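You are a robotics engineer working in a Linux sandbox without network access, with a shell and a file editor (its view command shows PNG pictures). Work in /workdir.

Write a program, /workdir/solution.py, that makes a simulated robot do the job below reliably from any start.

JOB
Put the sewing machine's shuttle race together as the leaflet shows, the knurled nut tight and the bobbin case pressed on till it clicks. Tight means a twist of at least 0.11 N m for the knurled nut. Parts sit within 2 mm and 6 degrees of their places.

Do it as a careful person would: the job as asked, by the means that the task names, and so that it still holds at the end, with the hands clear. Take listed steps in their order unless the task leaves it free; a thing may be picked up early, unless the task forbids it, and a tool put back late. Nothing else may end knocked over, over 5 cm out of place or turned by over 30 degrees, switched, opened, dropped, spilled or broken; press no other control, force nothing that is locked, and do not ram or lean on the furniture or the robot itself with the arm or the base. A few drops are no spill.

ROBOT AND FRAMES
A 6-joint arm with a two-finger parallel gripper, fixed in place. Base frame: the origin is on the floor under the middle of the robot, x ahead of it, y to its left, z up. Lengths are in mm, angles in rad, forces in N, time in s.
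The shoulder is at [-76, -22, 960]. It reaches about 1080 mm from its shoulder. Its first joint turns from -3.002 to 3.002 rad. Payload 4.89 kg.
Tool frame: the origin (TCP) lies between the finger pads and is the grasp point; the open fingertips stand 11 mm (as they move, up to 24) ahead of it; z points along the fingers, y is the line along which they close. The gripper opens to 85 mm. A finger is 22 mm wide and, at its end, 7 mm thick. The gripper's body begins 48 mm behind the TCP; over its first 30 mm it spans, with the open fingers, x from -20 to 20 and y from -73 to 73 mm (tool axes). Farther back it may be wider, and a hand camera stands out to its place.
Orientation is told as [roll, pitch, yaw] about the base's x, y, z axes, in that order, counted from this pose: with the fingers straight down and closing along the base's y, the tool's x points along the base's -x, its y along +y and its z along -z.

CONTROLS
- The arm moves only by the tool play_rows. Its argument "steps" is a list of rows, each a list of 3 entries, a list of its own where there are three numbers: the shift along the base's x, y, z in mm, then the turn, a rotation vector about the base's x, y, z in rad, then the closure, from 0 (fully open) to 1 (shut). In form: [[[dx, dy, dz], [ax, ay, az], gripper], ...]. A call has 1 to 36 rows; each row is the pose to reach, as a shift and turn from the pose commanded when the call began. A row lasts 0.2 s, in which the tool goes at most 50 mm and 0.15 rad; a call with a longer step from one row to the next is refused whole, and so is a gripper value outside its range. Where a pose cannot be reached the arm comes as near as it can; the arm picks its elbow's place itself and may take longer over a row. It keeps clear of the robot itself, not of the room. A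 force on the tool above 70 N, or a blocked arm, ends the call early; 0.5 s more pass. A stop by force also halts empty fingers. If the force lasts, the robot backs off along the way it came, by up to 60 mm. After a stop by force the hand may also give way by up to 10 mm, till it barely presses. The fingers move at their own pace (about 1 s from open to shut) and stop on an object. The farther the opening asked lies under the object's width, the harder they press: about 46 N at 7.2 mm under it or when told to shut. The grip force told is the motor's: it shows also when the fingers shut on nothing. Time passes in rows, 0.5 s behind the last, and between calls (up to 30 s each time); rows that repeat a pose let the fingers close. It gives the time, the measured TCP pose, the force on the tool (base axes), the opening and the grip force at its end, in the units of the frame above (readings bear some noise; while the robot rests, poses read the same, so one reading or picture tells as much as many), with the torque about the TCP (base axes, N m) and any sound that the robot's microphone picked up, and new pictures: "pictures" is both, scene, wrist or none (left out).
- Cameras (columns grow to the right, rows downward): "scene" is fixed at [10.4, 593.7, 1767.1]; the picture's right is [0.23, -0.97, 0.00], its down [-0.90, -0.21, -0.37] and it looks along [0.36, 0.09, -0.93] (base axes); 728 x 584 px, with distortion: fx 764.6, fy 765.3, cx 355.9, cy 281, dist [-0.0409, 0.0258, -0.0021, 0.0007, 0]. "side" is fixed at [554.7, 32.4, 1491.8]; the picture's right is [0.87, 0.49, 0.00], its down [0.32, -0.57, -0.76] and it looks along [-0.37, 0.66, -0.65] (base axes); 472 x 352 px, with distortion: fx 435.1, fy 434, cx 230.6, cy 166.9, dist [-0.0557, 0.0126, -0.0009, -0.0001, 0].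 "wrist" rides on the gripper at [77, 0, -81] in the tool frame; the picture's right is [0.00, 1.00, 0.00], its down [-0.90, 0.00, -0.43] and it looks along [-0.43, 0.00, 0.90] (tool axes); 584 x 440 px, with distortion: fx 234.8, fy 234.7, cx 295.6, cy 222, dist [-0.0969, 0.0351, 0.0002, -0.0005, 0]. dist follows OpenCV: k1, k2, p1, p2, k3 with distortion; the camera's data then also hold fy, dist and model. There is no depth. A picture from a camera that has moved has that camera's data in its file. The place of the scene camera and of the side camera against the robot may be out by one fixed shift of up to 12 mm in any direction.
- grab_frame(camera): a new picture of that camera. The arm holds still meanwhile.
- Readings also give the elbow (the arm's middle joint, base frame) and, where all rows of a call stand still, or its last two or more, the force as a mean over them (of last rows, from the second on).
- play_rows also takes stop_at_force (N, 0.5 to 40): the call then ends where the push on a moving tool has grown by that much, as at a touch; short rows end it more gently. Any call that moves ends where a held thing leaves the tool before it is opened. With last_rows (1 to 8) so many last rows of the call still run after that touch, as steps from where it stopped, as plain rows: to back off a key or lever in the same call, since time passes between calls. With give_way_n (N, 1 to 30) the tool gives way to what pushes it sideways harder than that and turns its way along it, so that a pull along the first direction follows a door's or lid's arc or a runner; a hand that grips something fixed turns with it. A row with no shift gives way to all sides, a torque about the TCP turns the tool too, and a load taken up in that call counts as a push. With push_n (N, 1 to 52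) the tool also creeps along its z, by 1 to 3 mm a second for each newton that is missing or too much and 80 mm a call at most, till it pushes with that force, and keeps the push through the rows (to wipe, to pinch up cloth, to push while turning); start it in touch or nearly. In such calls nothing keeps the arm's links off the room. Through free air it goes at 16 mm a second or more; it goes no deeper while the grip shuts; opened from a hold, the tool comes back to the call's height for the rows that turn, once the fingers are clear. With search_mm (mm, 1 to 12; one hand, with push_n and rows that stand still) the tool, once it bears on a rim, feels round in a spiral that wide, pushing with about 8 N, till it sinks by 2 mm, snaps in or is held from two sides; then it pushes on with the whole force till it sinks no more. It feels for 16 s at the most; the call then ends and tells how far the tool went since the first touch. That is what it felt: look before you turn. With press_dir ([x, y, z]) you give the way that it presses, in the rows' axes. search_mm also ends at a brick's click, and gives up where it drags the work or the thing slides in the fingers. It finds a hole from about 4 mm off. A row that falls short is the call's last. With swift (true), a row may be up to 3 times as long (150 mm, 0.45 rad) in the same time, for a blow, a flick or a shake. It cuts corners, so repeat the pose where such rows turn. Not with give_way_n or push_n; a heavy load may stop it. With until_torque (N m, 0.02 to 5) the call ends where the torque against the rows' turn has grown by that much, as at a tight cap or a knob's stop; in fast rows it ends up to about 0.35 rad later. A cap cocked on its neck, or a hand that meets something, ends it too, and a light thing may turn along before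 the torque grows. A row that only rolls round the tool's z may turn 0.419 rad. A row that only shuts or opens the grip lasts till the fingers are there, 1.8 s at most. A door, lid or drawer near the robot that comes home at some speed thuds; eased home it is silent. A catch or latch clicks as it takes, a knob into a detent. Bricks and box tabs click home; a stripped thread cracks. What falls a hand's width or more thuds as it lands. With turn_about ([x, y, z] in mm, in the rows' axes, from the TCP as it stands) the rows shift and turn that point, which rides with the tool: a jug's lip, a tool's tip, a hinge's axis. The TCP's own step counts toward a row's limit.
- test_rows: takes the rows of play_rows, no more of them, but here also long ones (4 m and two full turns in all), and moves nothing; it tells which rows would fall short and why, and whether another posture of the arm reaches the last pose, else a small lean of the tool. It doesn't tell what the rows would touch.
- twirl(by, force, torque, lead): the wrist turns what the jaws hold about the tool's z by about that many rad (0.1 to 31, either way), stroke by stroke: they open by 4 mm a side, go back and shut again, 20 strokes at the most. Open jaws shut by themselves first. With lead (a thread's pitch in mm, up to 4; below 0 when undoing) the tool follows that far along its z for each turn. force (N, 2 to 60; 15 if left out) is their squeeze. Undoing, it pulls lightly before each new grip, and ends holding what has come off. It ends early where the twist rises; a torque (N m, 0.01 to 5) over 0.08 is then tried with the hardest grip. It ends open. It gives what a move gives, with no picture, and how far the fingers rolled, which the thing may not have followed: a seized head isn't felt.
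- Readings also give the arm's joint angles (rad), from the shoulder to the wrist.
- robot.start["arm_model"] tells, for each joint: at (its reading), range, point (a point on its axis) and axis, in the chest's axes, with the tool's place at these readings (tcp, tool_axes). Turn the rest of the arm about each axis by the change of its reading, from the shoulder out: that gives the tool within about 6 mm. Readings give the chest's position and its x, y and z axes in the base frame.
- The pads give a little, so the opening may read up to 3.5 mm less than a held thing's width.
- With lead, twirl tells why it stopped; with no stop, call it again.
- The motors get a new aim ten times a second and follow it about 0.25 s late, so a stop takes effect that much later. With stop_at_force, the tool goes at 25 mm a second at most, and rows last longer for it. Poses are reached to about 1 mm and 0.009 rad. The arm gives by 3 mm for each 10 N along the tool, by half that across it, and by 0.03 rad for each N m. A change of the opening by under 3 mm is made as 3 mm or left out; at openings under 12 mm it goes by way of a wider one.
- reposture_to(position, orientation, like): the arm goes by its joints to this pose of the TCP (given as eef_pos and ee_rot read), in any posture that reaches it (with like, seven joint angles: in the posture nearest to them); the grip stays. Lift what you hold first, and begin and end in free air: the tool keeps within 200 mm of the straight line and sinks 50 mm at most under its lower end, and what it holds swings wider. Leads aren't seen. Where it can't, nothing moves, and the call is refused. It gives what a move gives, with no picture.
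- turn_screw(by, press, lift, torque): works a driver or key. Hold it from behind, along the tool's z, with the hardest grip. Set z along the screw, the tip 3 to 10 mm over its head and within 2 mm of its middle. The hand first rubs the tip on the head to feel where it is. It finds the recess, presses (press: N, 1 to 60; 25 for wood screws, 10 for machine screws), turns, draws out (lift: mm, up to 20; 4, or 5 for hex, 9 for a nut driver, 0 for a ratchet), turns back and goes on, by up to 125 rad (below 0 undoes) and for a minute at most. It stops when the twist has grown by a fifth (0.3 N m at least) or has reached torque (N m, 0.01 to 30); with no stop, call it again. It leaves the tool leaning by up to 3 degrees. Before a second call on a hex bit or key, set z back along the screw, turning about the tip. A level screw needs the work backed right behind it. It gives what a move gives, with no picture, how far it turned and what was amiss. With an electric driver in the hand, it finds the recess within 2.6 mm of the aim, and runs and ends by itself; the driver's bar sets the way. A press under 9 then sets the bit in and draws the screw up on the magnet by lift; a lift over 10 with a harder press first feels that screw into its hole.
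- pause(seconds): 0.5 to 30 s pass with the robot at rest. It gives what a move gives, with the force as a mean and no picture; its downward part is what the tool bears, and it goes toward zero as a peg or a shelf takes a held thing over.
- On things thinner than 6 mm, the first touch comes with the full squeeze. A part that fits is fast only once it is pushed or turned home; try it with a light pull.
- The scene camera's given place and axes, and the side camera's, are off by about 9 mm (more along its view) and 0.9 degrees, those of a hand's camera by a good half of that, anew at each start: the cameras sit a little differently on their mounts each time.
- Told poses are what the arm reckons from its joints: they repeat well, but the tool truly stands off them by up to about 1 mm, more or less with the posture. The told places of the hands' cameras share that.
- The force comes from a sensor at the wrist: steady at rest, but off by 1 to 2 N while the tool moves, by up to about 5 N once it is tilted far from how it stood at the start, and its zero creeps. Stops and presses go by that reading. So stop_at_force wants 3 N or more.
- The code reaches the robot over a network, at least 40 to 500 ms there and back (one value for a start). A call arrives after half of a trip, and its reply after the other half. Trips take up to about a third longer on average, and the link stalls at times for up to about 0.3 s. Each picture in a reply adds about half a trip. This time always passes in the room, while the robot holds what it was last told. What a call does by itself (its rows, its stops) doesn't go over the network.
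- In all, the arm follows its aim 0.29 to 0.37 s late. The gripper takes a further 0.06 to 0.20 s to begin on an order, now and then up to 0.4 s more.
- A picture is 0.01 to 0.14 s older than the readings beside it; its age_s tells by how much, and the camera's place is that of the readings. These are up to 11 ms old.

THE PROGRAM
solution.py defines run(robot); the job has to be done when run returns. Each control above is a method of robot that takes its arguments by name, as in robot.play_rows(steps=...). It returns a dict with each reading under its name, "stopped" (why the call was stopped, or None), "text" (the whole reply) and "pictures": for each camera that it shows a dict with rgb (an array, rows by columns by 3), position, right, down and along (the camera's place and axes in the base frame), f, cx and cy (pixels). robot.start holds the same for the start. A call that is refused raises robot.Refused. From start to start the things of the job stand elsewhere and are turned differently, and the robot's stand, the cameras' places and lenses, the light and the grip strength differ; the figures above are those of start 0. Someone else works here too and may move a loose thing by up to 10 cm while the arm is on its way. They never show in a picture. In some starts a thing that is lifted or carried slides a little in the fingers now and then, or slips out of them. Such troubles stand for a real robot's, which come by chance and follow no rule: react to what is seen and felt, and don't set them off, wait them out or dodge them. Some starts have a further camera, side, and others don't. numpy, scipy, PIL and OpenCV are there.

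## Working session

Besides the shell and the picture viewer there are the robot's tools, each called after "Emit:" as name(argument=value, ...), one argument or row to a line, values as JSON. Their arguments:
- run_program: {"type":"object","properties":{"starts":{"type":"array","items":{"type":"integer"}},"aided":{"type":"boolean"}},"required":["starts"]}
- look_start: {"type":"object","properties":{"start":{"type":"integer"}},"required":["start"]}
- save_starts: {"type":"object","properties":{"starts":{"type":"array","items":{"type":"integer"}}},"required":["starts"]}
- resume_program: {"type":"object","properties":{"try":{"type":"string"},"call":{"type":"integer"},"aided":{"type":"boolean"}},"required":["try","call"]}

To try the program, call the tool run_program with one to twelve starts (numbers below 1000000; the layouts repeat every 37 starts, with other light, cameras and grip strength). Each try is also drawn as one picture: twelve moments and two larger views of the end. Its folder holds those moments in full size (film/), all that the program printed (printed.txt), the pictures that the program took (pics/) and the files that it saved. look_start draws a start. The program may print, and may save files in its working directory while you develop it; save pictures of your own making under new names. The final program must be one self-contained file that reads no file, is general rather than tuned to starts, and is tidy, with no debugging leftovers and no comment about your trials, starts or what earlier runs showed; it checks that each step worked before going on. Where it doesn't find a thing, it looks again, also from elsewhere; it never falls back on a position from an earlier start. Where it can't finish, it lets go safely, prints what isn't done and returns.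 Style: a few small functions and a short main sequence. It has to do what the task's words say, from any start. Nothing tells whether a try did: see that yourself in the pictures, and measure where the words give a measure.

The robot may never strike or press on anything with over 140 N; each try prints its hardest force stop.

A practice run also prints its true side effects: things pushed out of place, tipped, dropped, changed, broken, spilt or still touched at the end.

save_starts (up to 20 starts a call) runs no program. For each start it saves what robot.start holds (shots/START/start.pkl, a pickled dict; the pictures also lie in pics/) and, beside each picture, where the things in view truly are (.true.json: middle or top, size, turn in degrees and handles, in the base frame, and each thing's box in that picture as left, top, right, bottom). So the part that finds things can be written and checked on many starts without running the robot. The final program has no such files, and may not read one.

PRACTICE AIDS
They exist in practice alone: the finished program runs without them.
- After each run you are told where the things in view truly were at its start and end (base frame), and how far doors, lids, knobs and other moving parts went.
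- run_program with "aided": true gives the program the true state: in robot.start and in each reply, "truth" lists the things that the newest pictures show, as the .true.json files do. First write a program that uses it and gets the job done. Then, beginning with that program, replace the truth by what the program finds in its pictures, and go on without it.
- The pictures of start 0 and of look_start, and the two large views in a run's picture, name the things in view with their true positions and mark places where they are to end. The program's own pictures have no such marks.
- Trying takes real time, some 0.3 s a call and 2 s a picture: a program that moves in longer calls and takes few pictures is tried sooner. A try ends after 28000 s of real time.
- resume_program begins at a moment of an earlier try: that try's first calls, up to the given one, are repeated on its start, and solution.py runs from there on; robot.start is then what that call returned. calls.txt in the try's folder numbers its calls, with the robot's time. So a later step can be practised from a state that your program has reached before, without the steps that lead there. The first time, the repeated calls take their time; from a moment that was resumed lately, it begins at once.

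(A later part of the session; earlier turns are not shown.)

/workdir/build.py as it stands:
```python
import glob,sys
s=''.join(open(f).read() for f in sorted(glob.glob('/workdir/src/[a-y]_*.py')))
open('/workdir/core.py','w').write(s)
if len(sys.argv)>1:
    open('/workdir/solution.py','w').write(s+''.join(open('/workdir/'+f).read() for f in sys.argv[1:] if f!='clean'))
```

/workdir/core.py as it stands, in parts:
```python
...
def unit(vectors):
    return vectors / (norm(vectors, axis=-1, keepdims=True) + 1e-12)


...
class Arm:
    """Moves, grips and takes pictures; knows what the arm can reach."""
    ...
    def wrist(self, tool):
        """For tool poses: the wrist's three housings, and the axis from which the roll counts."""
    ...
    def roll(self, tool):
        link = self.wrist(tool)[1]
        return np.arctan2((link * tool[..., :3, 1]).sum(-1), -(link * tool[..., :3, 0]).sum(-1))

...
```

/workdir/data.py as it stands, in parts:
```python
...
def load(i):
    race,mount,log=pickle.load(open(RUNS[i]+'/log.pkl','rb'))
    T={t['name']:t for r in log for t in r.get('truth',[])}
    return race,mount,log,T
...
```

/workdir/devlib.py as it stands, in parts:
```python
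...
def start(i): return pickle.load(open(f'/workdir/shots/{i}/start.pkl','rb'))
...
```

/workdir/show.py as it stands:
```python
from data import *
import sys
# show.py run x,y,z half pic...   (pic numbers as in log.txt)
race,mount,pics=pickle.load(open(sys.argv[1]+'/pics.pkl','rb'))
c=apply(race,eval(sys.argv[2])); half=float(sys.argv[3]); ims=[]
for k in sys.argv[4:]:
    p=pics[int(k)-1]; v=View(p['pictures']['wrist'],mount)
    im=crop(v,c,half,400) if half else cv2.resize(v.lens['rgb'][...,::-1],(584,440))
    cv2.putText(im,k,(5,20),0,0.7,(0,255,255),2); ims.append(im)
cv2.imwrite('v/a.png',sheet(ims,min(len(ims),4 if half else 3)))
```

```bash
cd /workdir && cut -c1-330 runs/013_start54/log.txt | head -120
```

```text
[5 p2 t748] rough 0.74 0.36 (0.03 0.02 -0.00 | -0.0 -0.0 0.3)
[14 p6 t769] survey [0.33, 0.2, 0.39, 0.28, 0.32] race [484.8 653.7 764.5] -45.09 mount (-3.10 1.31 -4.93 | -0.1 -0.0 -0.0) (0.20 0.02 0.00 | 0.0 0.0 -0.3)
[20 p9 t780] race (-0.30 -0.14 0.00 | 0.0 0.0 -0.1) 0.39
[20 p9 t780] inspect knurled nut @(-29.4 -24.6 35.2 | yaw 47.3 tilt 180.0) 0.47  TRUE mid(-30.1 -24.4 30.5) yaw 46 tilt 180
[20 p9 t780] grips 32
   <25> play_rows {'stop_at_force': 4} -> [-29.5 -24.7  62.4] F[-0.2, -0.5, 0.7] M[0.08, -0.06, 0.0] w0.0 g47.3 stopped=stopped in row 18: the force on the tool changed by as much as was ask :: 
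   <26> play_rows {'push_n': 3} -> [-46.4 -35.   63.9] F[1.1, -1.0, 4.1] M[0.02, 0.01, -0.02] w0.0 g47.5 stopped=None :: 
[26 p9 t802] dragged @(-42.4 -32.2 35.2 | yaw 47.3 tilt 180.0)
[34 p12 t817] race (0.25 0.09 0.00 | 0.0 0.0 0.1) 0.38
[34 p12 t817] inspect knurled nut @(-35.3 -28.1 16.1 | yaw 49.2 tilt 0.0) 0.56  TRUE mid(-36.8 -28.0 30.5) yaw 44 tilt 180
[34 p12 t817] plan knurled nut tool @(-35.3 -28.1 45.0 | yaw -115.8 tilt 180.0) width 19.60 goal @(-38.0 -0.0 41.3 | yaw 49.2 tilt 0.0) True  TRUE mid(-36.8 -28.0 30.5) yaw 44 tilt 180
[38 p13 t829] before pick knurled nut @(-35.2 -28.1 16.1 | yaw 49.2 tilt 0.0) 0.55 (0.06 -0.03 0.03 | 0.0 0.0 0.0)  TRUE mid(-36.8 -28.0 30.5) yaw 44 tilt 180
[41 p14 t833] gripped knurled nut (0.21 -0.09 1.65 | 0.1 -0.3 0.2) 18.40  TRUE mid(-36.0 -28.7 30.5) yaw 42 tilt 180
[45 p15 t836] in hand knurled nut @(-38.0 0.5 59.1 | yaw 49.0 tilt 0.4) 0.43 46.10 (0.10 -0.08 0.31 | 0.0 0.0 -0.1) slid @(-38.1 0.2 59.1 | yaw 49.1 tilt 1.2) 0.44 49.06 0.18  TRUE mid(-38.9 -0.4 73.5) yaw 42 tilt 179
[45 p15 t836] race (-0.47 -0.84 0.00 | 0.0 0.0 0.5) 0.40
   <50> play_rows {'stop_at_force': 4} -> [-37.9   1.4  77. ] F[0.2, 0.2, 0.5] M[0.04, -0.05, 0.01] w18.4 g58.4 stopped=stopped in row 19: the force on the tool changed by as much as was ask :: 
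[50 p17 t843] left 4.78 (-37.96 1.16 46.08 | 0.1 -0.1 49.2)
   <51> twirl {'by': 31, 'torque': 0.16, 'lead': 0.8} -> [-38.2   1.3  77.8] F[-0.5, -0.3, -0.2] M[0.02, -0.07, -0.03] w28.6 g0.0 stopped=None :: mean force: [-0.36, -0.07, -0.1] / fingers rolled: 17.802 / strokes: 7
   <52> twirl {'by': 31, 'torque': 0.16, 'lead': 0.8} -> [-38.2   1.1  78.1] F[0.1, -0.2, 0.3] M[0.02, 0.02, -0.01] w27.9 g0.1 stopped=None :: mean force: [-0.03, -0.42, 0.37] / fingers rolled: 15.708 / strokes: 6
   <53> twirl {'by': 31, 'torque': 0.16, 'lead': 0.8} -> [-38.2   1.3  80.6] F[0.2, -0.3, -0.2] M[0.03, -0.04, -0.01] w11.6 g58.7 stopped=the force on the tool passed its limit at 70 N (the readings are from  :: mean force: [-1.13, -1.27, 4.36] / stops so far: 1, the hardest at 70 N / fingers rolled: 3.142 / strokes: 2
[62 p20 t1009] race (0.72 0.82 0.00 | 0.0 0.0 -0.1) 0.33
[62 p20 t1009] inspect knurled nut @(-38.2 0.1 54.6 | yaw 41.2 tilt 180.0) 0.42  TRUE mid(-39.1 -0.1 51.5) yaw 99 tilt 180
[62 p20 t1009] plan knurled nut tool @(-58.3 -3.9 51.5 | yaw 11.2 tilt 120.0) width 19.60 goal @(-122.8 -7.9 9.5 | yaw -105.0 tilt 90.0) False  TRUE mid(-39.1 -0.1 51.5) yaw 99 tilt 180
[69 p21 t1032] before pick knurled nut @(-38.1 -0.1 54.6 | yaw 41.2 tilt 179.9) 0.21 (-0.04 0.28 -0.02 | -0.0 -0.0 0.0)  TRUE mid(-39.1 -0.1 51.5) yaw 99 tilt 180
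[69 p21 t1032] TROUBLE the knurled nut is no longer where it was
[78 p24 t1052] race (-0.15 -0.14 0.00 | 0.0 0.0 -0.3) 0.33
[78 p24 t1052] inspect knurled nut @(-38.2 -0.0 54.9 | yaw 48.5 tilt 180.0) 0.40  TRUE mid(-39.0 -0.2 51.5) yaw 99 tilt 180
[78 p24 t1052] plan knurled nut tool @(-57.7 -6.5 51.8 | yaw 18.5 tilt 120.0) width 19.60 goal @(-122.6 -8.3 9.5 | yaw -104.8 tilt 90.0) False  TRUE mid(-39.0 -0.2 51.5) yaw 99 tilt 180
[85 p25 t1075] before pick knurled nut @(-37.6 -0.1 54.9 | yaw 48.5 tilt 180.0) 0.22 (0.39 0.47 -0.04 | -0.0 -0.0 0.0)  TRUE mid(-39.0 -0.2 51.5) yaw 99 tilt 180
[85 p25 t1075] TROUBLE the knurled nut is no longer where it was
[94 p28 t1095] race (0.34 -0.33 0.00 | 0.0 0.0 -0.2) 0.34
[94 p28 t1095] inspect knurled nut @(-39.1 -0.1 55.3 | yaw 55.1 tilt 180.0) 0.40  TRUE mid(-39.3 0.0 51.5) yaw 99 tilt 180
[94 p28 t1095] plan knurled nut tool @(-57.7 -8.8 52.2 | yaw 25.1 tilt 120.0) width 19.60 goal @(-122.9 -8.4 9.5 | yaw -104.6 tilt 90.0) False  TRUE mid(-39.3 0.0 51.5) yaw 99 tilt 180
[101 p29 t1120] before pick knurled nut @(-39.3 -0.1 55.3 | yaw 55.1 tilt 180.0) 0.21 (-0.14 -0.15 0.01 | 0.0 0.0 0.0)  TRUE mid(-39.3 0.0 51.5) yaw 99 tilt 180
[101 p29 t1120] TROUBLE the knurled nut is no longer where it was
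[110 p32 t1140] race (-0.33 0.03 0.00 | 0.0 0.0 -0.1) 0.33
[110 p32 t1140] inspect knurled nut @(-37.8 0.3 53.8 | yaw 43.2 tilt 180.0) 0.40  TRUE mid(-39.0 -0.0 51.5) yaw 99 tilt 180
[110 p32 t1140] plan knurled nut tool @(-57.7 -4.4 50.7 | yaw 13.2 tilt 120.0) width 19.60 goal @(-122.6 -8.5 9.5 | yaw -104.5 tilt 90.0) False  TRUE mid(-39.0 -0.0 51.5) yaw 99 tilt 180
[117 p33 t1163] before pick knurled nut @(-37.8 0.2 53.8 | yaw 43.2 tilt 180.0) 0.19 (-0.11 0.05 0.00 | -0.0 -0.0 0.0)  TRUE mid(-39.0 -0.0 51.5) yaw 99 tilt 180
[117 p33 t1163] TROUBLE the knurled nut is no longer where it was
[126 p36 t1183] race (0.05 -0.07 0.00 | 0.0 0.0 0.0) 0.35
[126 p36 t1183] inspect knurled nut @(-38.1 0.2 55.1 | yaw 57.8 tilt 180.0) 0.42  TRUE mid(-39.1 0.1 51.5) yaw 99 tilt 180
[126 p36 t1183] plan knurled nut tool @(-56.1 -9.3 59.2 | yaw -152.2 tilt 135.0) width 19.60 goal @(-107.9 -8.2 9.5 | yaw 105.4 tilt 90.0) False  TRUE mid(-39.1 0.1 51.5) yaw 99 tilt 180
[130 p37 t1197] before pick knurled nut @(-38.1 -0.0 55.0 | yaw 57.8 tilt 180.0) 0.19 (-0.16 0.10 0.08 | -0.0 -0.0 -0.0)  TRUE mid(-39.1 0.1 51.5) yaw 99 tilt 180
[130 p37 t1197] TROUBLE the knurled nut is no longer where it was
[138 p40 t1214] race (-0.05 -0.06 0.00 | 0.0 0.0 -0.1) 0.33
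[138 p40 t1214] inspect knurled nut @(-38.5 0.3 55.0 | yaw 59.3 tilt 180.0) 0.42  TRUE mid(-39.0 0.1 51.5) yaw 99 tilt 180
[138 p40 t1214] plan knurled nut tool @(-56.2 -9.7 54.9 | yaw -150.7 tilt 135.0) width 19.60 goal @(-107.8 -8.3 9.5 | yaw 105.5 tilt 90.0) False  TRUE mid(-39.0 0.1 51.5) yaw 99 tilt 180
[144 p41 t1236] before pick knurled nut @(-38.4 0.1 55.1 | yaw 59.3 tilt 180.0) 0.23 (-0.05 0.20 -0.11 | -0.0 0.0 -0.0)  TRUE mid(-39.0 0.1 51.5) yaw 99 tilt 180
[144 p41 t1236] TROUBLE the knurled nut is no longer where it was
[152 p44 t1253] race (-0.07 0.10 0.00 | 0.0 0.0 -0.0) 0.36
[152 p44 t1253] inspect knurled nut @(-38.1 0.0 54.9 | yaw 42.7 tilt 180.0) 0.47  TRUE mid(-38.9 -0.1 51.5) yaw 99 tilt 180
[152 p44 t1253] plan knurled nut tool @(-58.1 -4.5 51.8 | yaw 12.7 tilt 120.0) width 19.60 goal @(-122.5 -8.6 9.5 | yaw -104.5 tilt 90.0) False  TRUE mid(-38.9 -0.1 51.5) yaw 99 tilt 180
[156 p45 t1267] before pick knurled nut @(-37.9 0.1 54.9 | yaw 42.7 tilt 180.0) 0.21 (0.21 0.08 -0.03 | -0.0 -0.0 -0.0)  TRUE mid(-38.9 -0.1 51.5) yaw 99 tilt 180
[156 p45 t1267] TROUBLE the knurled nut is no longer where it was
[165 p48 t1286] race (-0.01 -0.11 0.00 | 0.0 0.0 0.1) 0.35
[165 p48 t1286] inspect knurled nut @(-38.1 0.3 55.0 | yaw 40.9 tilt 180.0) 0.43  TRUE mid(-38.9 0.1 51.5) yaw 99 tilt 180
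[165 p48 t1286] plan knurled nut tool @(-58.2 -3.6 51.9 | yaw 10.9 tilt 120.0) width 19.60 goal @(-122.5 -8.4 9.5 | yaw -104.5 tilt 90.0) False  TRUE mid(-38.9 0.1 51.5) yaw 99 tilt 180
[172 p49 t1310] before pick knurled nut @(-38.1 0.6 55.0 | yaw 40.9 tilt 180.0) 0.21 (0.19 -0.26 -0.00 | 0.0 0.0 0.0)  TRUE mid(-38.9 0.1 51.5) yaw 99 tilt 180
[172 p49 t1310] TROUBLE the knurled nut is no longer where it was
[181 p52 t1330] race (0.24 0.59 0.00 | 0.0 0.0 0.4) 0.34
[181 p52 t1330] inspect knurled nut @(-38.6 -0.0 37.1 | yaw 32.6 tilt 0.0) 0.49  TRUE mid(-39.2 -0.2 51.5) yaw 99 tilt 180
[184 p53 t1341] before pick knurled nut @(-38.5 0.3 37.2 | yaw 32.6 tilt 0.0) 0.52 (0.28 0.26 0.04 | -0.0 0.0 -0.0)  TRUE mid(-39.2 -0.2 51.5) yaw 99 tilt 180
[187 p54 t1345] gripped knurled nut (0.33 0.08 0.22 | -0.1 0.1 0.3) 19.70  TRUE mid(-39.2 -0.2 51.5) yaw 100 tilt 180
   <188> twirl {'by': 31, 'torque': 0.16, 'lead': 0.8} -> [-38.    0.4  67.9] F[-0.8, 0.1, 0.0] M[-0.03, -0.13, 0.0] w29.9 g0.1 stopped=None :: mean force: [-0.7, 0.08, 0.02] / stops so far: 1, the hardest at 70 N / fingers rolled: 18.326 / strokes: 7
   <189> twirl {'by': 31, 'torque': 0.16, 'lead': 0.8} -> [-38.4   1.2  68.1] F[-0.9, -0.1, -0.2] M[0.0, -0.13, 0.0] w29.2 g0.0 stopped=None :: mean force: [-0.86, -0.05, -0.18] / stops so far: 1, the hardest at 70 N / fingers rolled: 15.708 / strokes: 6
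   <190> twirl {'by': 31, 'torque': 0.16, 'lead': 0.8} -> [-39.3   0.5  68.8] F[-0.7, -0.7, -0.4] M[0.1, -0.1, 0.01] w28.6 g0.1 stopped=None :: mean force: [-0.58, -0.44, -0.11] / stops so far: 1, the hardest at 70 N / fingers rolled: 15.708 / strokes: 6
   <191> twirl {'by': 31, 'torque': 0.16, 'lead': 0.8} -> [-38.7  -0.3  70.8] F[-0.6, 0.1, 0.0] M[-0.02, -0.1, 0.0] w28.6 g0.1 stopped=None :: mean force: [-0.51, 0.01, -0.09] / stops so far: 1, the hardest at 70 N / fingers rolled: 15.708 / strokes: 6
[199 p57 t1612] race (-0.07 -0.18 0.00 | 0.0 0.0 -0.2) 0.37
[199 p57 t1612] inspect knurled nut @(-38.2 0.1 55.3 | yaw 19.8 tilt 180.0) 0.44  TRUE mid(-39.1 -0.2 51.5) yaw -36 tilt 180
[199 p57 t1612] plan knurled nut tool @(-56.3 -6.3 51.5 | yaw 19.8 tilt 120.0) width 19.60 goal @(-122.7 -8.5 9.4 | yaw 30.3 tilt 90.0) False  TRUE mid(-39.1 -0.2 51.5) yaw -36 tilt 180
[203 p58 t1627] before pick knurled nut @(-38.1 -0.3 55.3 | yaw 19.8 tilt 180.0) 0.25 (-0.05 0.47 0.01 | -0.0 0.0 -0.0)  TRUE mid(-39.1 -0.2 51.5) yaw -36 tilt 180
[206 p59 t1631] gripped knurled nut (-0.27 0.34 0.04 | -0.2 -0.0 -0.1) 19.00  TRUE mid(-39.1 -0.2 51.5) yaw -37 tilt 180
[213 p60 t1649] in hand knurled nut @(-123.2 -10.0 22.2 | yaw 92.6 tilt 90.0) 0.22 6.07 (0.12 -0.23 0.53 | -0.0 0.0 -0.0) slid @(-126.3 -9.6 22.1 | yaw -139.2 tilt 90.5) 0.51 82.00 2.87  TRUE mid(-118.3 -10.3 24.5) yaw 76 tilt 90
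   <214> play_rows {'stop_at_force': 4} -> [-119.4  -10.1   28.8] F[0.8, 0.9, 1.3] M[-0.1, 0.15, -0.02] w18.7 g59.1 stopped=stopped in row 28: the force on the tool changed by as much as was ask :: stops so far: 1, the hardest at 70 N
[214 p60 t1656] set down knurled nut @(-122.7 -8.5 9.4 | yaw 30.3 tilt 90.0) @(-125.8 -9.0 9.0 | yaw -134.1 tilt 90.5)  TRUE mid(-118.3 -10.3 24.5) yaw 76 tilt 90
[223 p63 t1675] inspect knurled nut @(-126.2 -9.1 7.3 | yaw 74.8 tilt 83.7) 0.39  TRUE mid(-119.0 -11.0 11.5) yaw 76 tilt 90
[223 p63 t1675] plan knurled nut tool @(-108.8 -11.2 29.5 | yaw -16.2 tilt 169.2) width 19.60 goal @(-131.4 -11.2 1.0 | yaw 120.3 tilt 10.0) False  TRUE mid(-119.0 -11.0 11.5) yaw 76 tilt 90
[226 p64 t1683] before pick knurled nut @(-126.1 -8.7 7.3 | yaw 74.8 tilt 83.7) 0.55 (0.41 0.01 0.01 | 0.0 0.0 0.0)  TRUE mid(-119.0 -11.0 11.5) yaw 76 tilt 90
[229 p65 t1686] gripped knurled nut (0.31 -0.49 0.03 | 0.1 0.0 -0.2) 18.40  TRUE mid(-119.0 -11.0 12.5) yaw 75 tilt 90
[235 p66 t1699] in hand knurled nut @(-132.6 -11.6 14.9 | yaw 120.2 tilt 10.0) 0.60 76.18 (-0.10 -0.32 -0.05 | -0.0 -0.1 -0.1) slid @(-131.6 -11.2 12.5 | yaw 120.4 tilt 11.1) 0.67 87.72 0.36  TRUE mid(-133.8 -13.1 24.5) yaw 98 tilt 16
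   <236> play_rows {'stop_at_force': 4} -> [-145.7  -19.5   25.7] F[1.4, 0.0, -1.1] M[-0.12, -0.15, 0.01] w18.4 g58.3 stopped=stopped in row 25: the force on the tool changed by as much as was ask :: stops so far: 1, the hardest at 70 N
[236 p66 t1705] set down knurled nut @(-131.4 -11.2 1.0 | yaw 120.3 tilt 10.0) @(-131.6 -10.9 2.9 | yaw 120.3 tilt 10.0)  TRUE mid(-133.8 -13.1 24.5) yaw 98 tilt 16
   <239> play_rows {} -> [-149.7   24.3   40. ] F[105.4, 122.6, 106.7] M[-5.14, 2.51, -10.14] w70.0 g0.0 stopped=stopped in row 1: the force on the tool passed its limit at 536 N (the :: mean force: [3.89, -0.18, -11.26] / stops so far: 2, the hardest at 536 N
   <240> play_rows {} -> [-141.8   70.    44.5] F[-2.4, 2.5, -2.4] M[-0.17, -0.11, -0.37] w66.0 g1.5 stopped=stopped in row 1: the force on the tool passed its limit at 353 N (the :: out of reach, approached as far as the arm can: row 1 (row 1: joint 5 at its end (1 is at the shoulder); short by 13.0 mm and 0.0 rad) / stops so f
[240 p66 t1712] TROUBLE a move was stopped
   <241> play_rows {} -> [-141.5   95.7   51.8] F[2.5, -15.4, 21.8] M[-1.46, 0.64, 0.59] w64.9 g0.0 stopped=stopped in row 2: the force on the tool passed its limit at 411 N (the :: out of reach, approached as far as the arm can: row 1 (row 1: joint 5 at its end (1 is at the shoulder); short by 24.0 mm and 0.0 rad) / the forearm
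[241 p66 t1714] TROUBLE a move was stopped
   <242> play_rows {} -> [-140.4  105.5   62.1] F[18.4, 12.3, -3.6] M[0.13, -0.98, -1.04] w84.7 g0.1 stopped=stopped in row 2: the arm was blocked (forearm on something outside);  :: out of reach, approached as far as the arm can: row 1 (row 1: joint 5 at its end (1 is at the shoulder); short by 24.0 mm and 0.0 rad) / the forear
[242 p66 t1715] TROUBLE a move was stopped
   <243> play_rows {} -> [-136.7  101.4   63.4] F[2.2, 4.0, 5.6] M[-0.63, -0.78, -1.03] w84.0 g0.1 stopped=stopped in row 2: the force on the tool passed its limit at 114 N (the :: the forearm leant on something, up to 20 N / hardest press of base, trunk or arm so far: 313 N / stops so far: 6, the hardest at 536 N
[243 p66 t1716] TROUBLE a move was stopped
```

View /workdir/runs/013_start54/film.png

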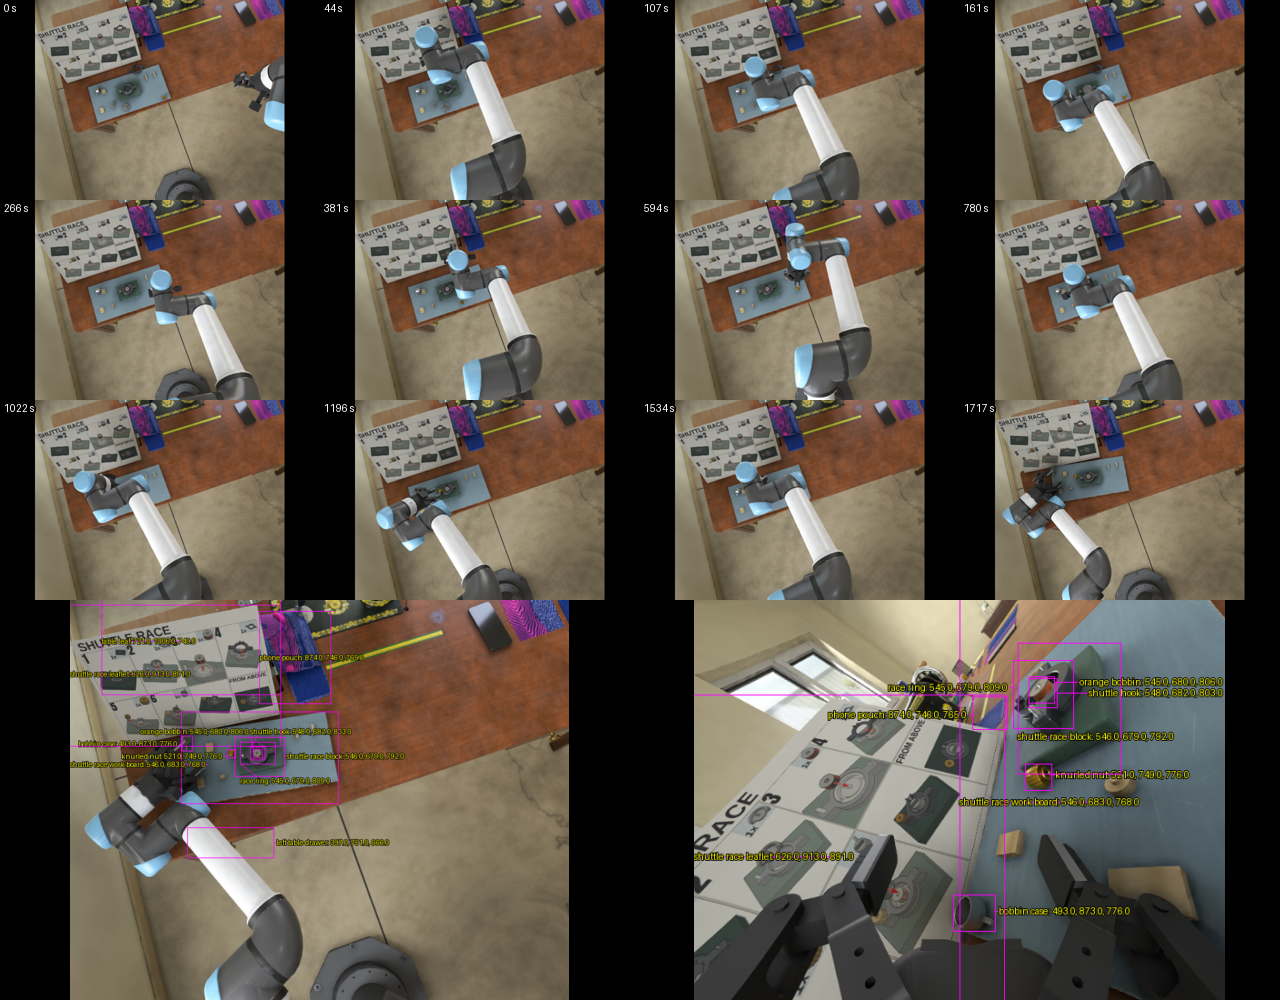

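```bash
cd /workdir && grep -E "^   <(239|240|241)>" runs/013_start54/log.txt; tail -25 runs/013_start54/calls.txt | cut -c1-400; ls runs/013_start54; python3 -c "
import pickle,glob
s=pickle.load(open(sorted(glob.glob('shots/*/start.pkl'))[0],'rb'))
print(s['arm_model']); print(s['joint angles'])
"; cat data.py | head -40
```

```text
   <239> play_rows {} -> [-149.7   24.3   40. ] F[105.4, 122.6, 106.7] M[-5.14, 2.51, -10.14] w70.0 g0.0 stopped=stopped in row 1: the force on the tool passed its limit at 536 N (the :: mean force: [3.89, -0.18, -11.26] / stops so far: 2, the hardest at 536 N
   <240> play_rows {} -> [-141.8   70.    44.5] F[-2.4, 2.5, -2.4] M[-0.17, -0.11, -0.37] w66.0 g1.5 stopped=stopped in row 1: the force on the tool passed its limit at 353 N (the :: out of reach, approached as far as the arm can: row 1 (row 1: joint 5 at its end (1 is at the shoulder); short by 13.0 mm and 0.0 rad) / stops so far: 3, the hardest at 536 N
   <241> play_rows {} -> [-141.5   95.7   51.8] F[2.5, -15.4, 21.8] M[-1.46, 0.64, 0.59] w64.9 g0.0 stopped=stopped in row 2: the force on the tool passed its limit at 411 N (the :: out of reach, approached as far as the arm can: row 1 (row 1: joint 5 at its end (1 is at the shoulder); short by 24.0 mm and 0.0 rad) / the forearm leant on something, up to 318 N / hardest press of base, trunk or arm so far: 313 N / stops so far: 4, the hardest at 536 N
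561 1671.0 s play_rows
562 1671.0 s grab_frame
563 1675.4 s play_rows
564 1675.5 s grab_frame
565 1681.0 s play_rows
566 1682.7 s play_rows
567 1682.8 s grab_frame
568 1684.5 s play_rows
569 1686.4 s play_rows
570 1686.5 s grab_frame
571 1688.0 s play_rows
572 1688.9 s play_rows
573 1694.8 s play_rows
574 1698.5 s play_rows
575 1699.4 s play_rows
576 1699.5 s grab_frame
577 1705.4 s play_rows
578 1707.1 s play_rows
579 1708.5 s play_rows
580 1710.9 s play_rows
581 1712.5 s play_rows
582 1714.1 s play_rows
583 1715.2 s play_rows
584 1716.2 s play_rows
585 1717.2 s play_rows
calls.txt
film
film.png
log.txt
pics
pics.pkl
printed.txt
solution.py
{'at': [1.72735, 0.17855, 0.0, 1.50796, 1.68669, 1.5708, 1.72753], 'range': [[-2.96706, 2.96706], [-1.65806, 1.95477], [0.0, 0.0], [0.03491, 2.86234], [-1.15192, 4.76475], [-2.96706, 2.96706], [-3.05433, 3.05433]], 'point': [[60.0, 0.0, 0.0], [-76.3, -21.5, 0.0], [-76.3, -21.5, 0.0], [41.3, 73.5, 418.2], [-19.4, 458.1, 373.0], [-144.9, 438.3, 373.0], [-160.5, 537.1, 273.0]], 'axis': [[0.0, 0.0, 1.0], [-0.9878, -0.156, 0.0], [0.0, 0.0, 0.0], [-0.9878, -0.156, 0.0], [0.9878, 0.156, 0.0], [0.156, -0.9878, -0.0002], [-0.0001, 0.0002, -1.0]], 'slides': [False, False, False, False, False, False, False], 'tcp': [-160.5, 537.1, 131.0], 'tool_axes': [[-1.0, 0.0001, 0.0001], [0.0001, 1.0, 0.0002], [-0.0001, 0.0002, -1.0]]}
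[1.728, 0.178, 0.0, 1.508, 1.686, 1.571, 1.728]
import pickle,glob,numpy as np,cv2
from core import *
import devlib
NAMES={'hook':'shuttle hook','bobbin':'orange bobbin','ring':'race ring','nut':'knurled nut','case':'bobbin case'}
RUNS={int(d.split('start')[-1]):d for d in sorted(glob.glob('/workdir/runs/00[56]_*'))}
def load(i):
    race,mount,log=pickle.load(open(RUNS[i]+'/log.pkl','rb'))
    T={t['name']:t for r in log for t in r.get('truth',[])}
    return race,mount,log,T
def views(log,mount,tag): return [View(r['pictures']['wrist'],mount) for r in log if r['tag']==NAMES.get(tag,tag)]
def cam(v):
    d=dict(v.lens); d['position']=v.pose[:3,3]; d['right'],d['down'],d['along']=v.pose[:3,:3].T; return d
def crop(v,c,half,n=300,shapes=()):
    cm=cam(v); im=devlib.virt(cm,c,half,n)[...,::-1]; im=im.astype(float); im=(255*np.clip(im/max(np.percentile(im,99.5),100),0,1)**0.8).astype(np.uint8).copy()
    o=v.eye; z=np.asarray(c)-o; d=norm(z); z/=d; x=np.cross(cm['down'],z); x/=norm(x); y=np.cross(z,x)
    for sh,fr in shapes:
        W=apply(fr,v.edges(sh,fr)[0])-o; u=-(W@x)/(W@z)*d*n/2/half+n/2-.5; w=-(W@y)/(W@z)*d*n/2/half+n/2-.5
        for a,b in zip(u,w): cv2.circle(im,(int(a*16),int(b*16)),14,(0,0,255),-1,cv2.LINE_AA,4)
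    return im[::-1,::-1].copy()
sheet=devlib.sheet
```

```bash
cd /workdir && OMP_NUM_THREADS=1 python3 show.py runs/013_start54 "(-33,-26,28)" 22 7 8 9 10 11 12 13 14 && cp v/a.png v/a1.png && OMP_NUM_THREADS=1 python3 show.py runs/013_start54 "(-38,0,47)" 22 15 18 19 20 21 50 51 52 && cp v/a.png v/a2.png
```

```text
(no output)
```

View /workdir/v/a1.png

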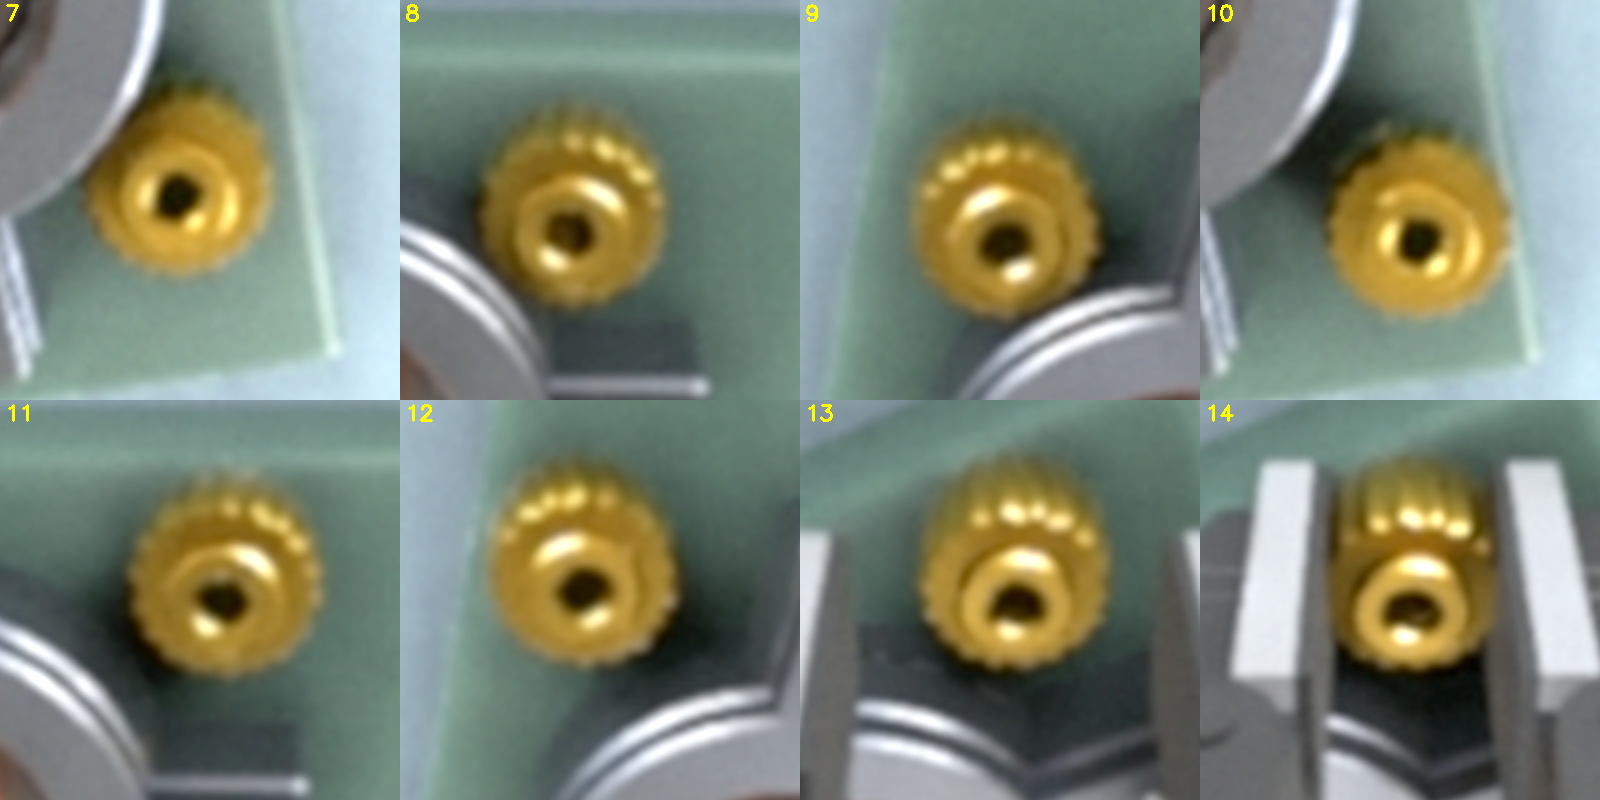

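View /workdir/v/a2.png

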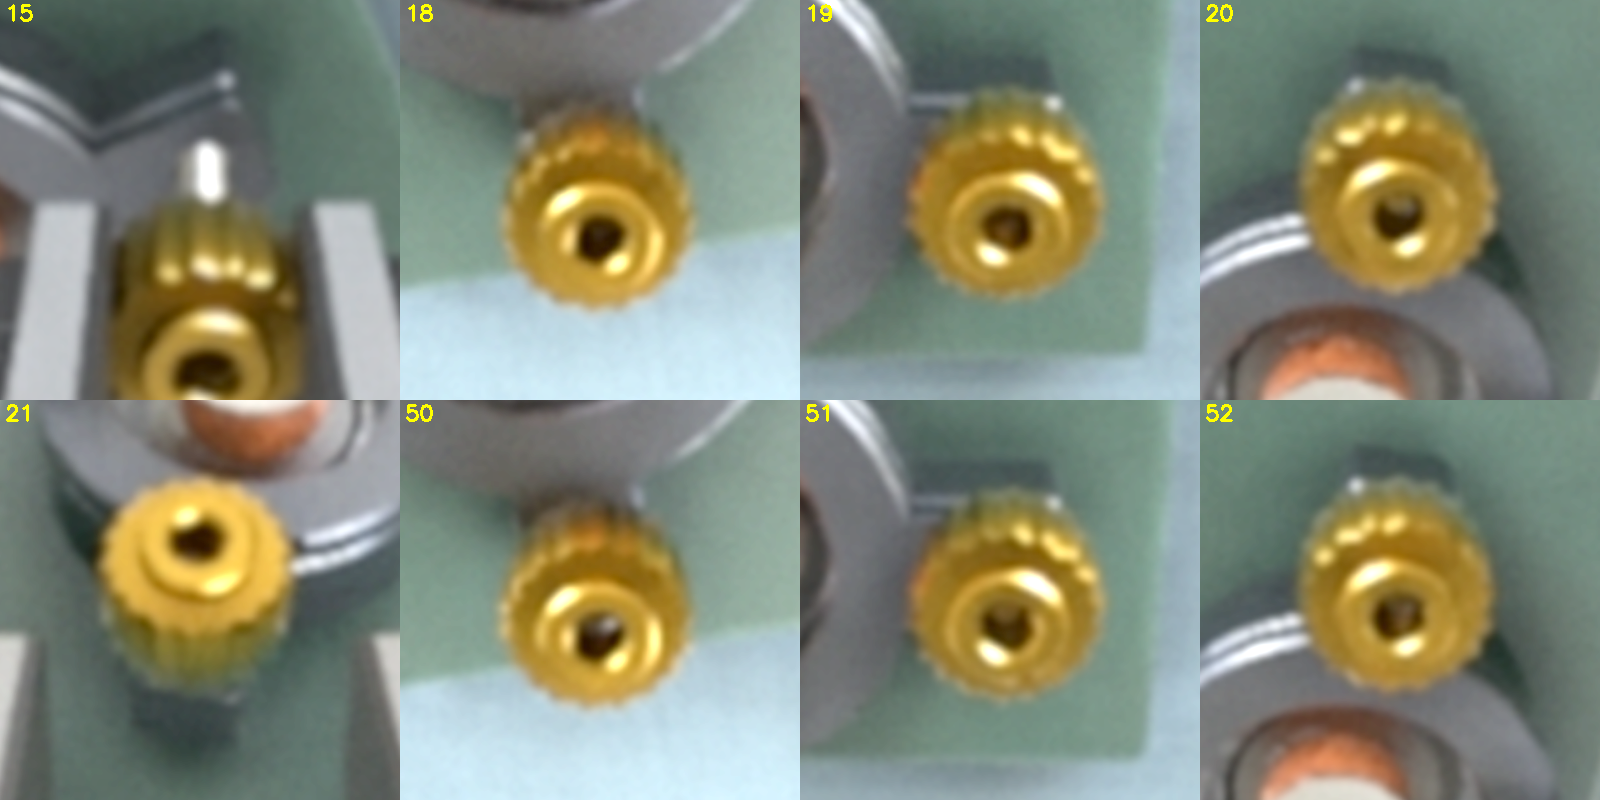

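```bash
cd /workdir && OMP_NUM_THREADS=1 python3 show.py runs/013_start54 "(-121,-10,12)" 22 60 61 62 63 64 65 66 && cp v/a.png v/a1.png; grep -h "knurled" runs/012_start4*/log.txt | grep -E "inspect|SEATED" | cut -c1-200 | head -30; python3 - <<'E'
import json,glob
f=sorted(glob.glob('/workdir/shots/*/pics/*scene.true.json'))[0]
for t in json.load(open(f)):
    if isinstance(t,dict) and ('nut' in t['name'] or 'block' in t['name'] or 'board' in t['name']): print(t)
E
```

```text
[136 p52 t295] inspect knurled nut @(267.7 55.2 -9.6 | yaw 22.3 tilt 0.0) 0.00  TRUE mid(222.2 78.8 -0.7) yaw -179 tilt 0
[154 p61 t335] inspect knurled nut @(221.4 78.9 -8.8 | yaw 117.5 tilt 0.0) 0.53  TRUE mid(222.2 78.8 -0.7) yaw -179 tilt 0
[185 p70 t544] inspect knurled nut @(-37.8 0.3 40.6 | yaw 66.2 tilt 0.0) 0.48  TRUE mid(-37.6 -0.1 49.3) yaw 168 tilt 0
[185 p70 t544] SEATED knurled nut @(-37.8 0.3 40.6 | yaw 66.2 tilt 0.0) (-37.84 0.34 40.55 | -0.0 0.0 66.2)  TRUE mid(-37.6 -0.1 49.3) yaw 168 tilt 0
[133 p52 t301] inspect knurled nut @(178.0 -56.2 3.6 | yaw -155.7 tilt 18.5) 0.00  TRUE mid(150.7 -5.6 8.0) yaw -87 tilt 0
[151 p61 t340] inspect knurled nut @(152.1 -5.8 -1.0 | yaw 50.5 tilt 0.0) 0.49  TRUE mid(150.7 -5.6 8.0) yaw -87 tilt 0
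[180 p70 t556] inspect knurled nut @(0.3 4.3 33.2 | yaw -75.1 tilt 23.1) 0.00  TRUE mid(-38.9 -0.2 49.0) yaw -85 tilt 0
[199 p79 t597] inspect knurled nut @(93.0 184.4 23.6 | yaw 5.8 tilt 41.5) 0.00  TRUE mid(-38.9 -0.2 49.0) yaw -85 tilt 0
[206 p82 t612] inspect knurled nut @(-102.9 159.9 2.8 | yaw 53.0 tilt 0.0) 0.00  TRUE mid(-38.9 -0.2 49.0) yaw -85 tilt 0
[212 p85 t626] inspect knurled nut @(-95.7 -45.7 -9.8 | yaw -23.5 tilt 26.1) 0.00  TRUE mid(-38.9 -0.2 49.0) yaw -85 tilt 0
[218 p88 t639] inspect knurled nut @(-0.4 -1.7 49.7 | yaw 44.0 tilt 172.9) 0.00  TRUE mid(-38.6 -0.4 49.0) yaw -85 tilt 0
[224 p91 t653] inspect knurled nut @(-38.0 -0.1 40.7 | yaw 31.1 tilt 0.0) 0.52  TRUE mid(-38.9 -0.3 49.0) yaw -85 tilt 0
[224 p91 t653] SEATED knurled nut @(-38.0 -0.1 40.7 | yaw 31.1 tilt 0.0) (-37.99 -0.14 40.75 | -0.0 0.0 31.1)  TRUE mid(-38.9 -0.3 49.0) yaw -85 tilt 0
[200 p82 t450] inspect knurled nut @(-36.4 68.8 -0.6 | yaw 46.8 tilt 0.0) 0.49  TRUE mid(-36.0 67.4 7.1) yaw 160 tilt 0
[229 p92 t650] inspect knurled nut @(0.2 -1.0 31.3 | yaw 33.7 tilt 0.0) 0.00  TRUE mid(-37.9 -0.3 48.1) yaw 149 tilt 0
[248 p101 t688] inspect knurled nut @(109.9 175.2 27.9 | yaw -76.2 tilt 73.9) 0.00  TRUE mid(-37.9 -0.3 48.1) yaw 149 tilt 0
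[258 p104 t706] inspect knurled nut @(-100.5 -50.5 1.3 | yaw 53.5 tilt 0.0) 0.00  TRUE mid(-37.9 -0.3 48.1) yaw 149 tilt 0
[264 p107 t721] inspect knurled nut @(-269.7 181.6 26.2 | yaw -18.2 tilt 29.7) 0.00  TRUE mid(-37.9 -0.3 48.1) yaw 149 tilt 0
[270 p110 t735] inspect knurled nut @(-1.5 4.1 33.1 | yaw 44.1 tilt 25.0) 0.00  TRUE mid(-38.1 0.0 48.1) yaw 149 tilt 0
[276 p113 t748] inspect knurled nut @(-38.1 -0.2 41.5 | yaw 53.9 tilt 0.0) 0.48  TRUE mid(-38.0 -0.2 48.1) yaw 149 tilt 0
[276 p113 t748] SEATED knurled nut @(-38.1 -0.2 41.5 | yaw 53.9 tilt 0.0) (-38.09 -0.24 41.51 | -0.0 -0.0 53.9)  TRUE mid(-38.0 -0.2 48.1) yaw 149 tilt 0
[130 p51 t304] inspect knurled nut @(163.4 122.4 -8.3 | yaw 33.0 tilt 0.0) 0.50  TRUE mid(163.9 122.4 -1.1) yaw 31 tilt 0
[160 p60 t513] inspect knurled nut @(-1.1 -0.3 48.9 | yaw -38.8 tilt 171.7) 0.00  TRUE mid(-37.5 0.0 48.9) yaw 15 tilt 0
[179 p69 t555] inspect knurled nut @(101.0 154.8 -1.9 | yaw 52.8 tilt 0.0) 0.00  TRUE mid(-37.5 0.0 48.9) yaw 15 tilt 0
[186 p72 t571] inspect knurled nut @(-101.1 160.9 3.0 | yaw 72.0 tilt 16.2) 0.00  TRUE mid(-37.5 0.0 48.9) yaw 15 tilt 0
[193 p75 t587] inspect knurled nut @(-0.8 -0.8 49.6 | yaw 51.9 tilt 174.5) 0.00  TRUE mid(-37.4 -0.2 48.9) yaw 15 tilt 0
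[199 p78 t602] inspect knurled nut @(-38.4 0.1 41.4 | yaw 44.5 tilt 0.0) 0.51  TRUE mid(-37.6 -0.2 48.9) yaw 15 tilt 0
[199 p78 t602] SEATED knurled nut @(-38.4 0.1 41.4 | yaw 44.5 tilt 0.0) (-38.37 0.05 41.45 | -0.0 0.0 44.5)  TRUE mid(-37.6 -0.2 48.9) yaw 15 tilt 0
[129 p51 t269] inspect knurled nut @(-156.7 31.1 0.1 | yaw 74.8 tilt 0.0) 0.46  TRUE mid(-157.4 32.2 7.8) yaw 40 tilt 0
[157 p60 t470] inspect knurled nut @(-1.0 -0.4 31.5 | yaw 102.6 tilt 0.0) 0.00  TRUE mid(-38.3 0.5 48.8) yaw 33 tilt 0
```

View /workdir/v/a1.png

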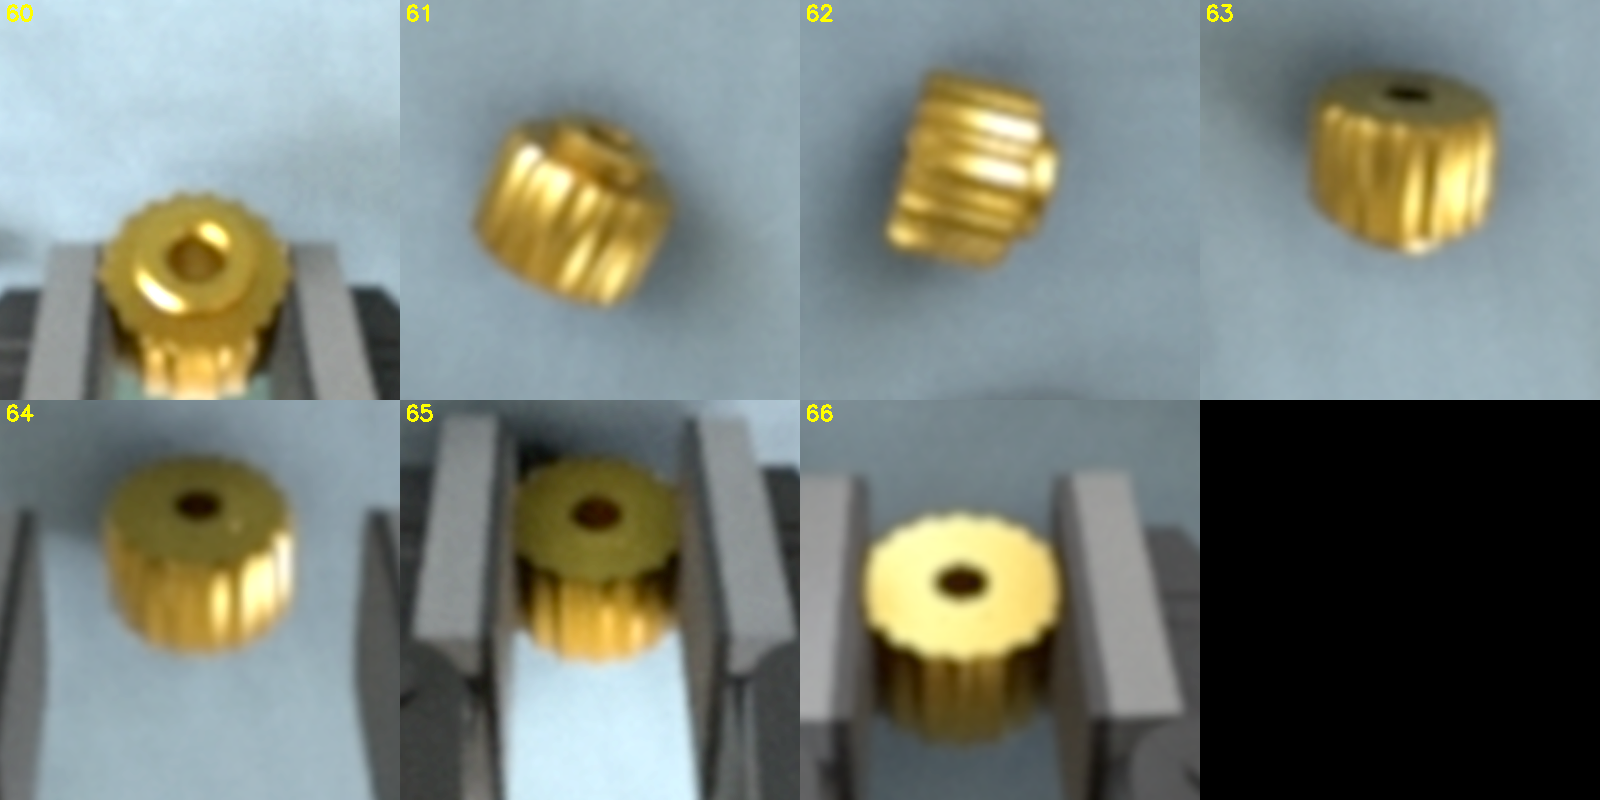

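```bash
cd /workdir && grep -h survey runs/012_start54/log.txt | cut -c1-200; cat > t40.py <<'E'
from data import *
race,mount,pics=pickle.load(open('runs/013_start54/pics.pkl','rb'))
s=pickle.load(open(sorted(glob.glob('shots/54/start.pkl')+glob.glob('shots/17/start.pkl'))[-1],'rb'))
class R: start=s
arm=Arm(R); print(arm.shoulder)
for k in (36,37,41,58,59,60,64,65,66):
    p=pics[k-1]; t=p['tool']
    h,link=arm.wrist(t)
    side=unit(h[1]-h[2])
    print(k,np.round(t[:3,3]),'z',np.round(t[:3,2],2),'z.side %.2f'%(t[:3,2]@side),'link',np.round(link,2),'roll %.2f'%arm.roll(t),'stretch %.0f'%norm(h[2]-arm.shoulder),'housings z',np.round(h[:,2]), 'w',p['width'])
E
OMP_NUM_THREADS=1 python3 t40.py; ls runs/013_start54/film
```

```text
[12 p6 t28] survey [0.55, 0.5, 0.63, 0.52, 0.52] race [484.2 654.2 766.7] -44.98 mount (-2.63 3.84 -6.37 | 0.2 0.0 -0.1) (0.06 -0.35 0.00 | 0.0 0.0 -0.2)
[ 60.1   0.  960. ]
36 [476. 669. 847.] z [ 0.  0. -1.] z.side -0.00 link [0.66 0.75 0.  ] roll 1.46 stretch 688 housings z [1089. 1088. 1088.] w 85.3
37 [426. 690. 836.] z [ 0.67 -0.21 -0.71] z.side -0.70 link [0.43 0.9  0.13] roll 1.38 stretch 659 housings z [1008.  995.  995.] w 30.9
41 [425. 690. 832.] z [ 0.68 -0.19 -0.71] z.side -0.70 link [0.42 0.89 0.17] roll 1.34 stretch 653 housings z [1003.  987.  987.] w 30.3
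58 [426. 695. 825.] z [ 0.78 -0.38 -0.5 ] z.side -0.86 link [ 0.38  0.92 -0.1 ] roll -1.46 stretch 695 housings z [947. 957. 957.] w 30.3
59 [442. 688. 817.] z [ 0.78 -0.37 -0.5 ] z.side -0.87 link [ 0.4   0.92 -0.05] roll -1.51 stretch 690 housings z [938. 943. 943.] w 19.0
60 [394. 731. 807.] z [ 0.26 -0.43 -0.87] z.side -0.42 link [ 0.43  0.85 -0.29] roll 2.21 stretch 777 housings z [1017. 1046. 1046.] w 19.0
64 [403. 721. 812.] z [-0.18  0.07 -0.98] z.side 0.18 link [ 0.62  0.78 -0.05] roll -1.19 stretch 697 housings z [1050. 1055. 1055.] w 30.9
65 [400. 723. 794.] z [-0.17  0.08 -0.98] z.side 0.18 link [ 0.62  0.79 -0.05] roll -1.18 stretch 694 housings z [1032. 1037. 1037.] w 18.4
66 [368. 743. 803.] z [ 0.88 -0.23 -0.42] z.side -0.91 link [0.28 0.96 0.06] roll -1.63 stretch 697 housings z [905. 899. 899.] w 18.4
00_0s.png
01_44s.png
02_107s.png
03_161s.png
04_266s.png
05_381s.png
06_594s.png
07_780s.png
08_1022s.png
09_1196s.png
10_1534s.png
11_1717s.png
```

```bash
cd /workdir && cat > dev_crash.py <<'E'


def run(robot):
    def show(tag, r):
        print(tag, {k: r.get(k) for k in ('eef_pos', 'ee_rot', 'wrist_force', 'width', 'joint angles', 'elbow', 'stopped')})
    show('start', robot.start)
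    print(robot.start['text'][:600])
    Z0 = [0, 0, 0]
    try:
        print(robot.test_rows(steps=[[Z0, Z0, 0.0]])['text'][:500])
    except Exception as e: print(e)
    for w in (40, 50, 60, 70, 85):
        r = robot.play_rows(steps=[[Z0, Z0, 1 - w / 85.3]] * 3, pictures='scene' if w == 40 else 'none'); show(w, r)
        if r['stopped']: print(r['text']); break
E
python3 build.py dev_crash.py
```

```text
(no output)
```

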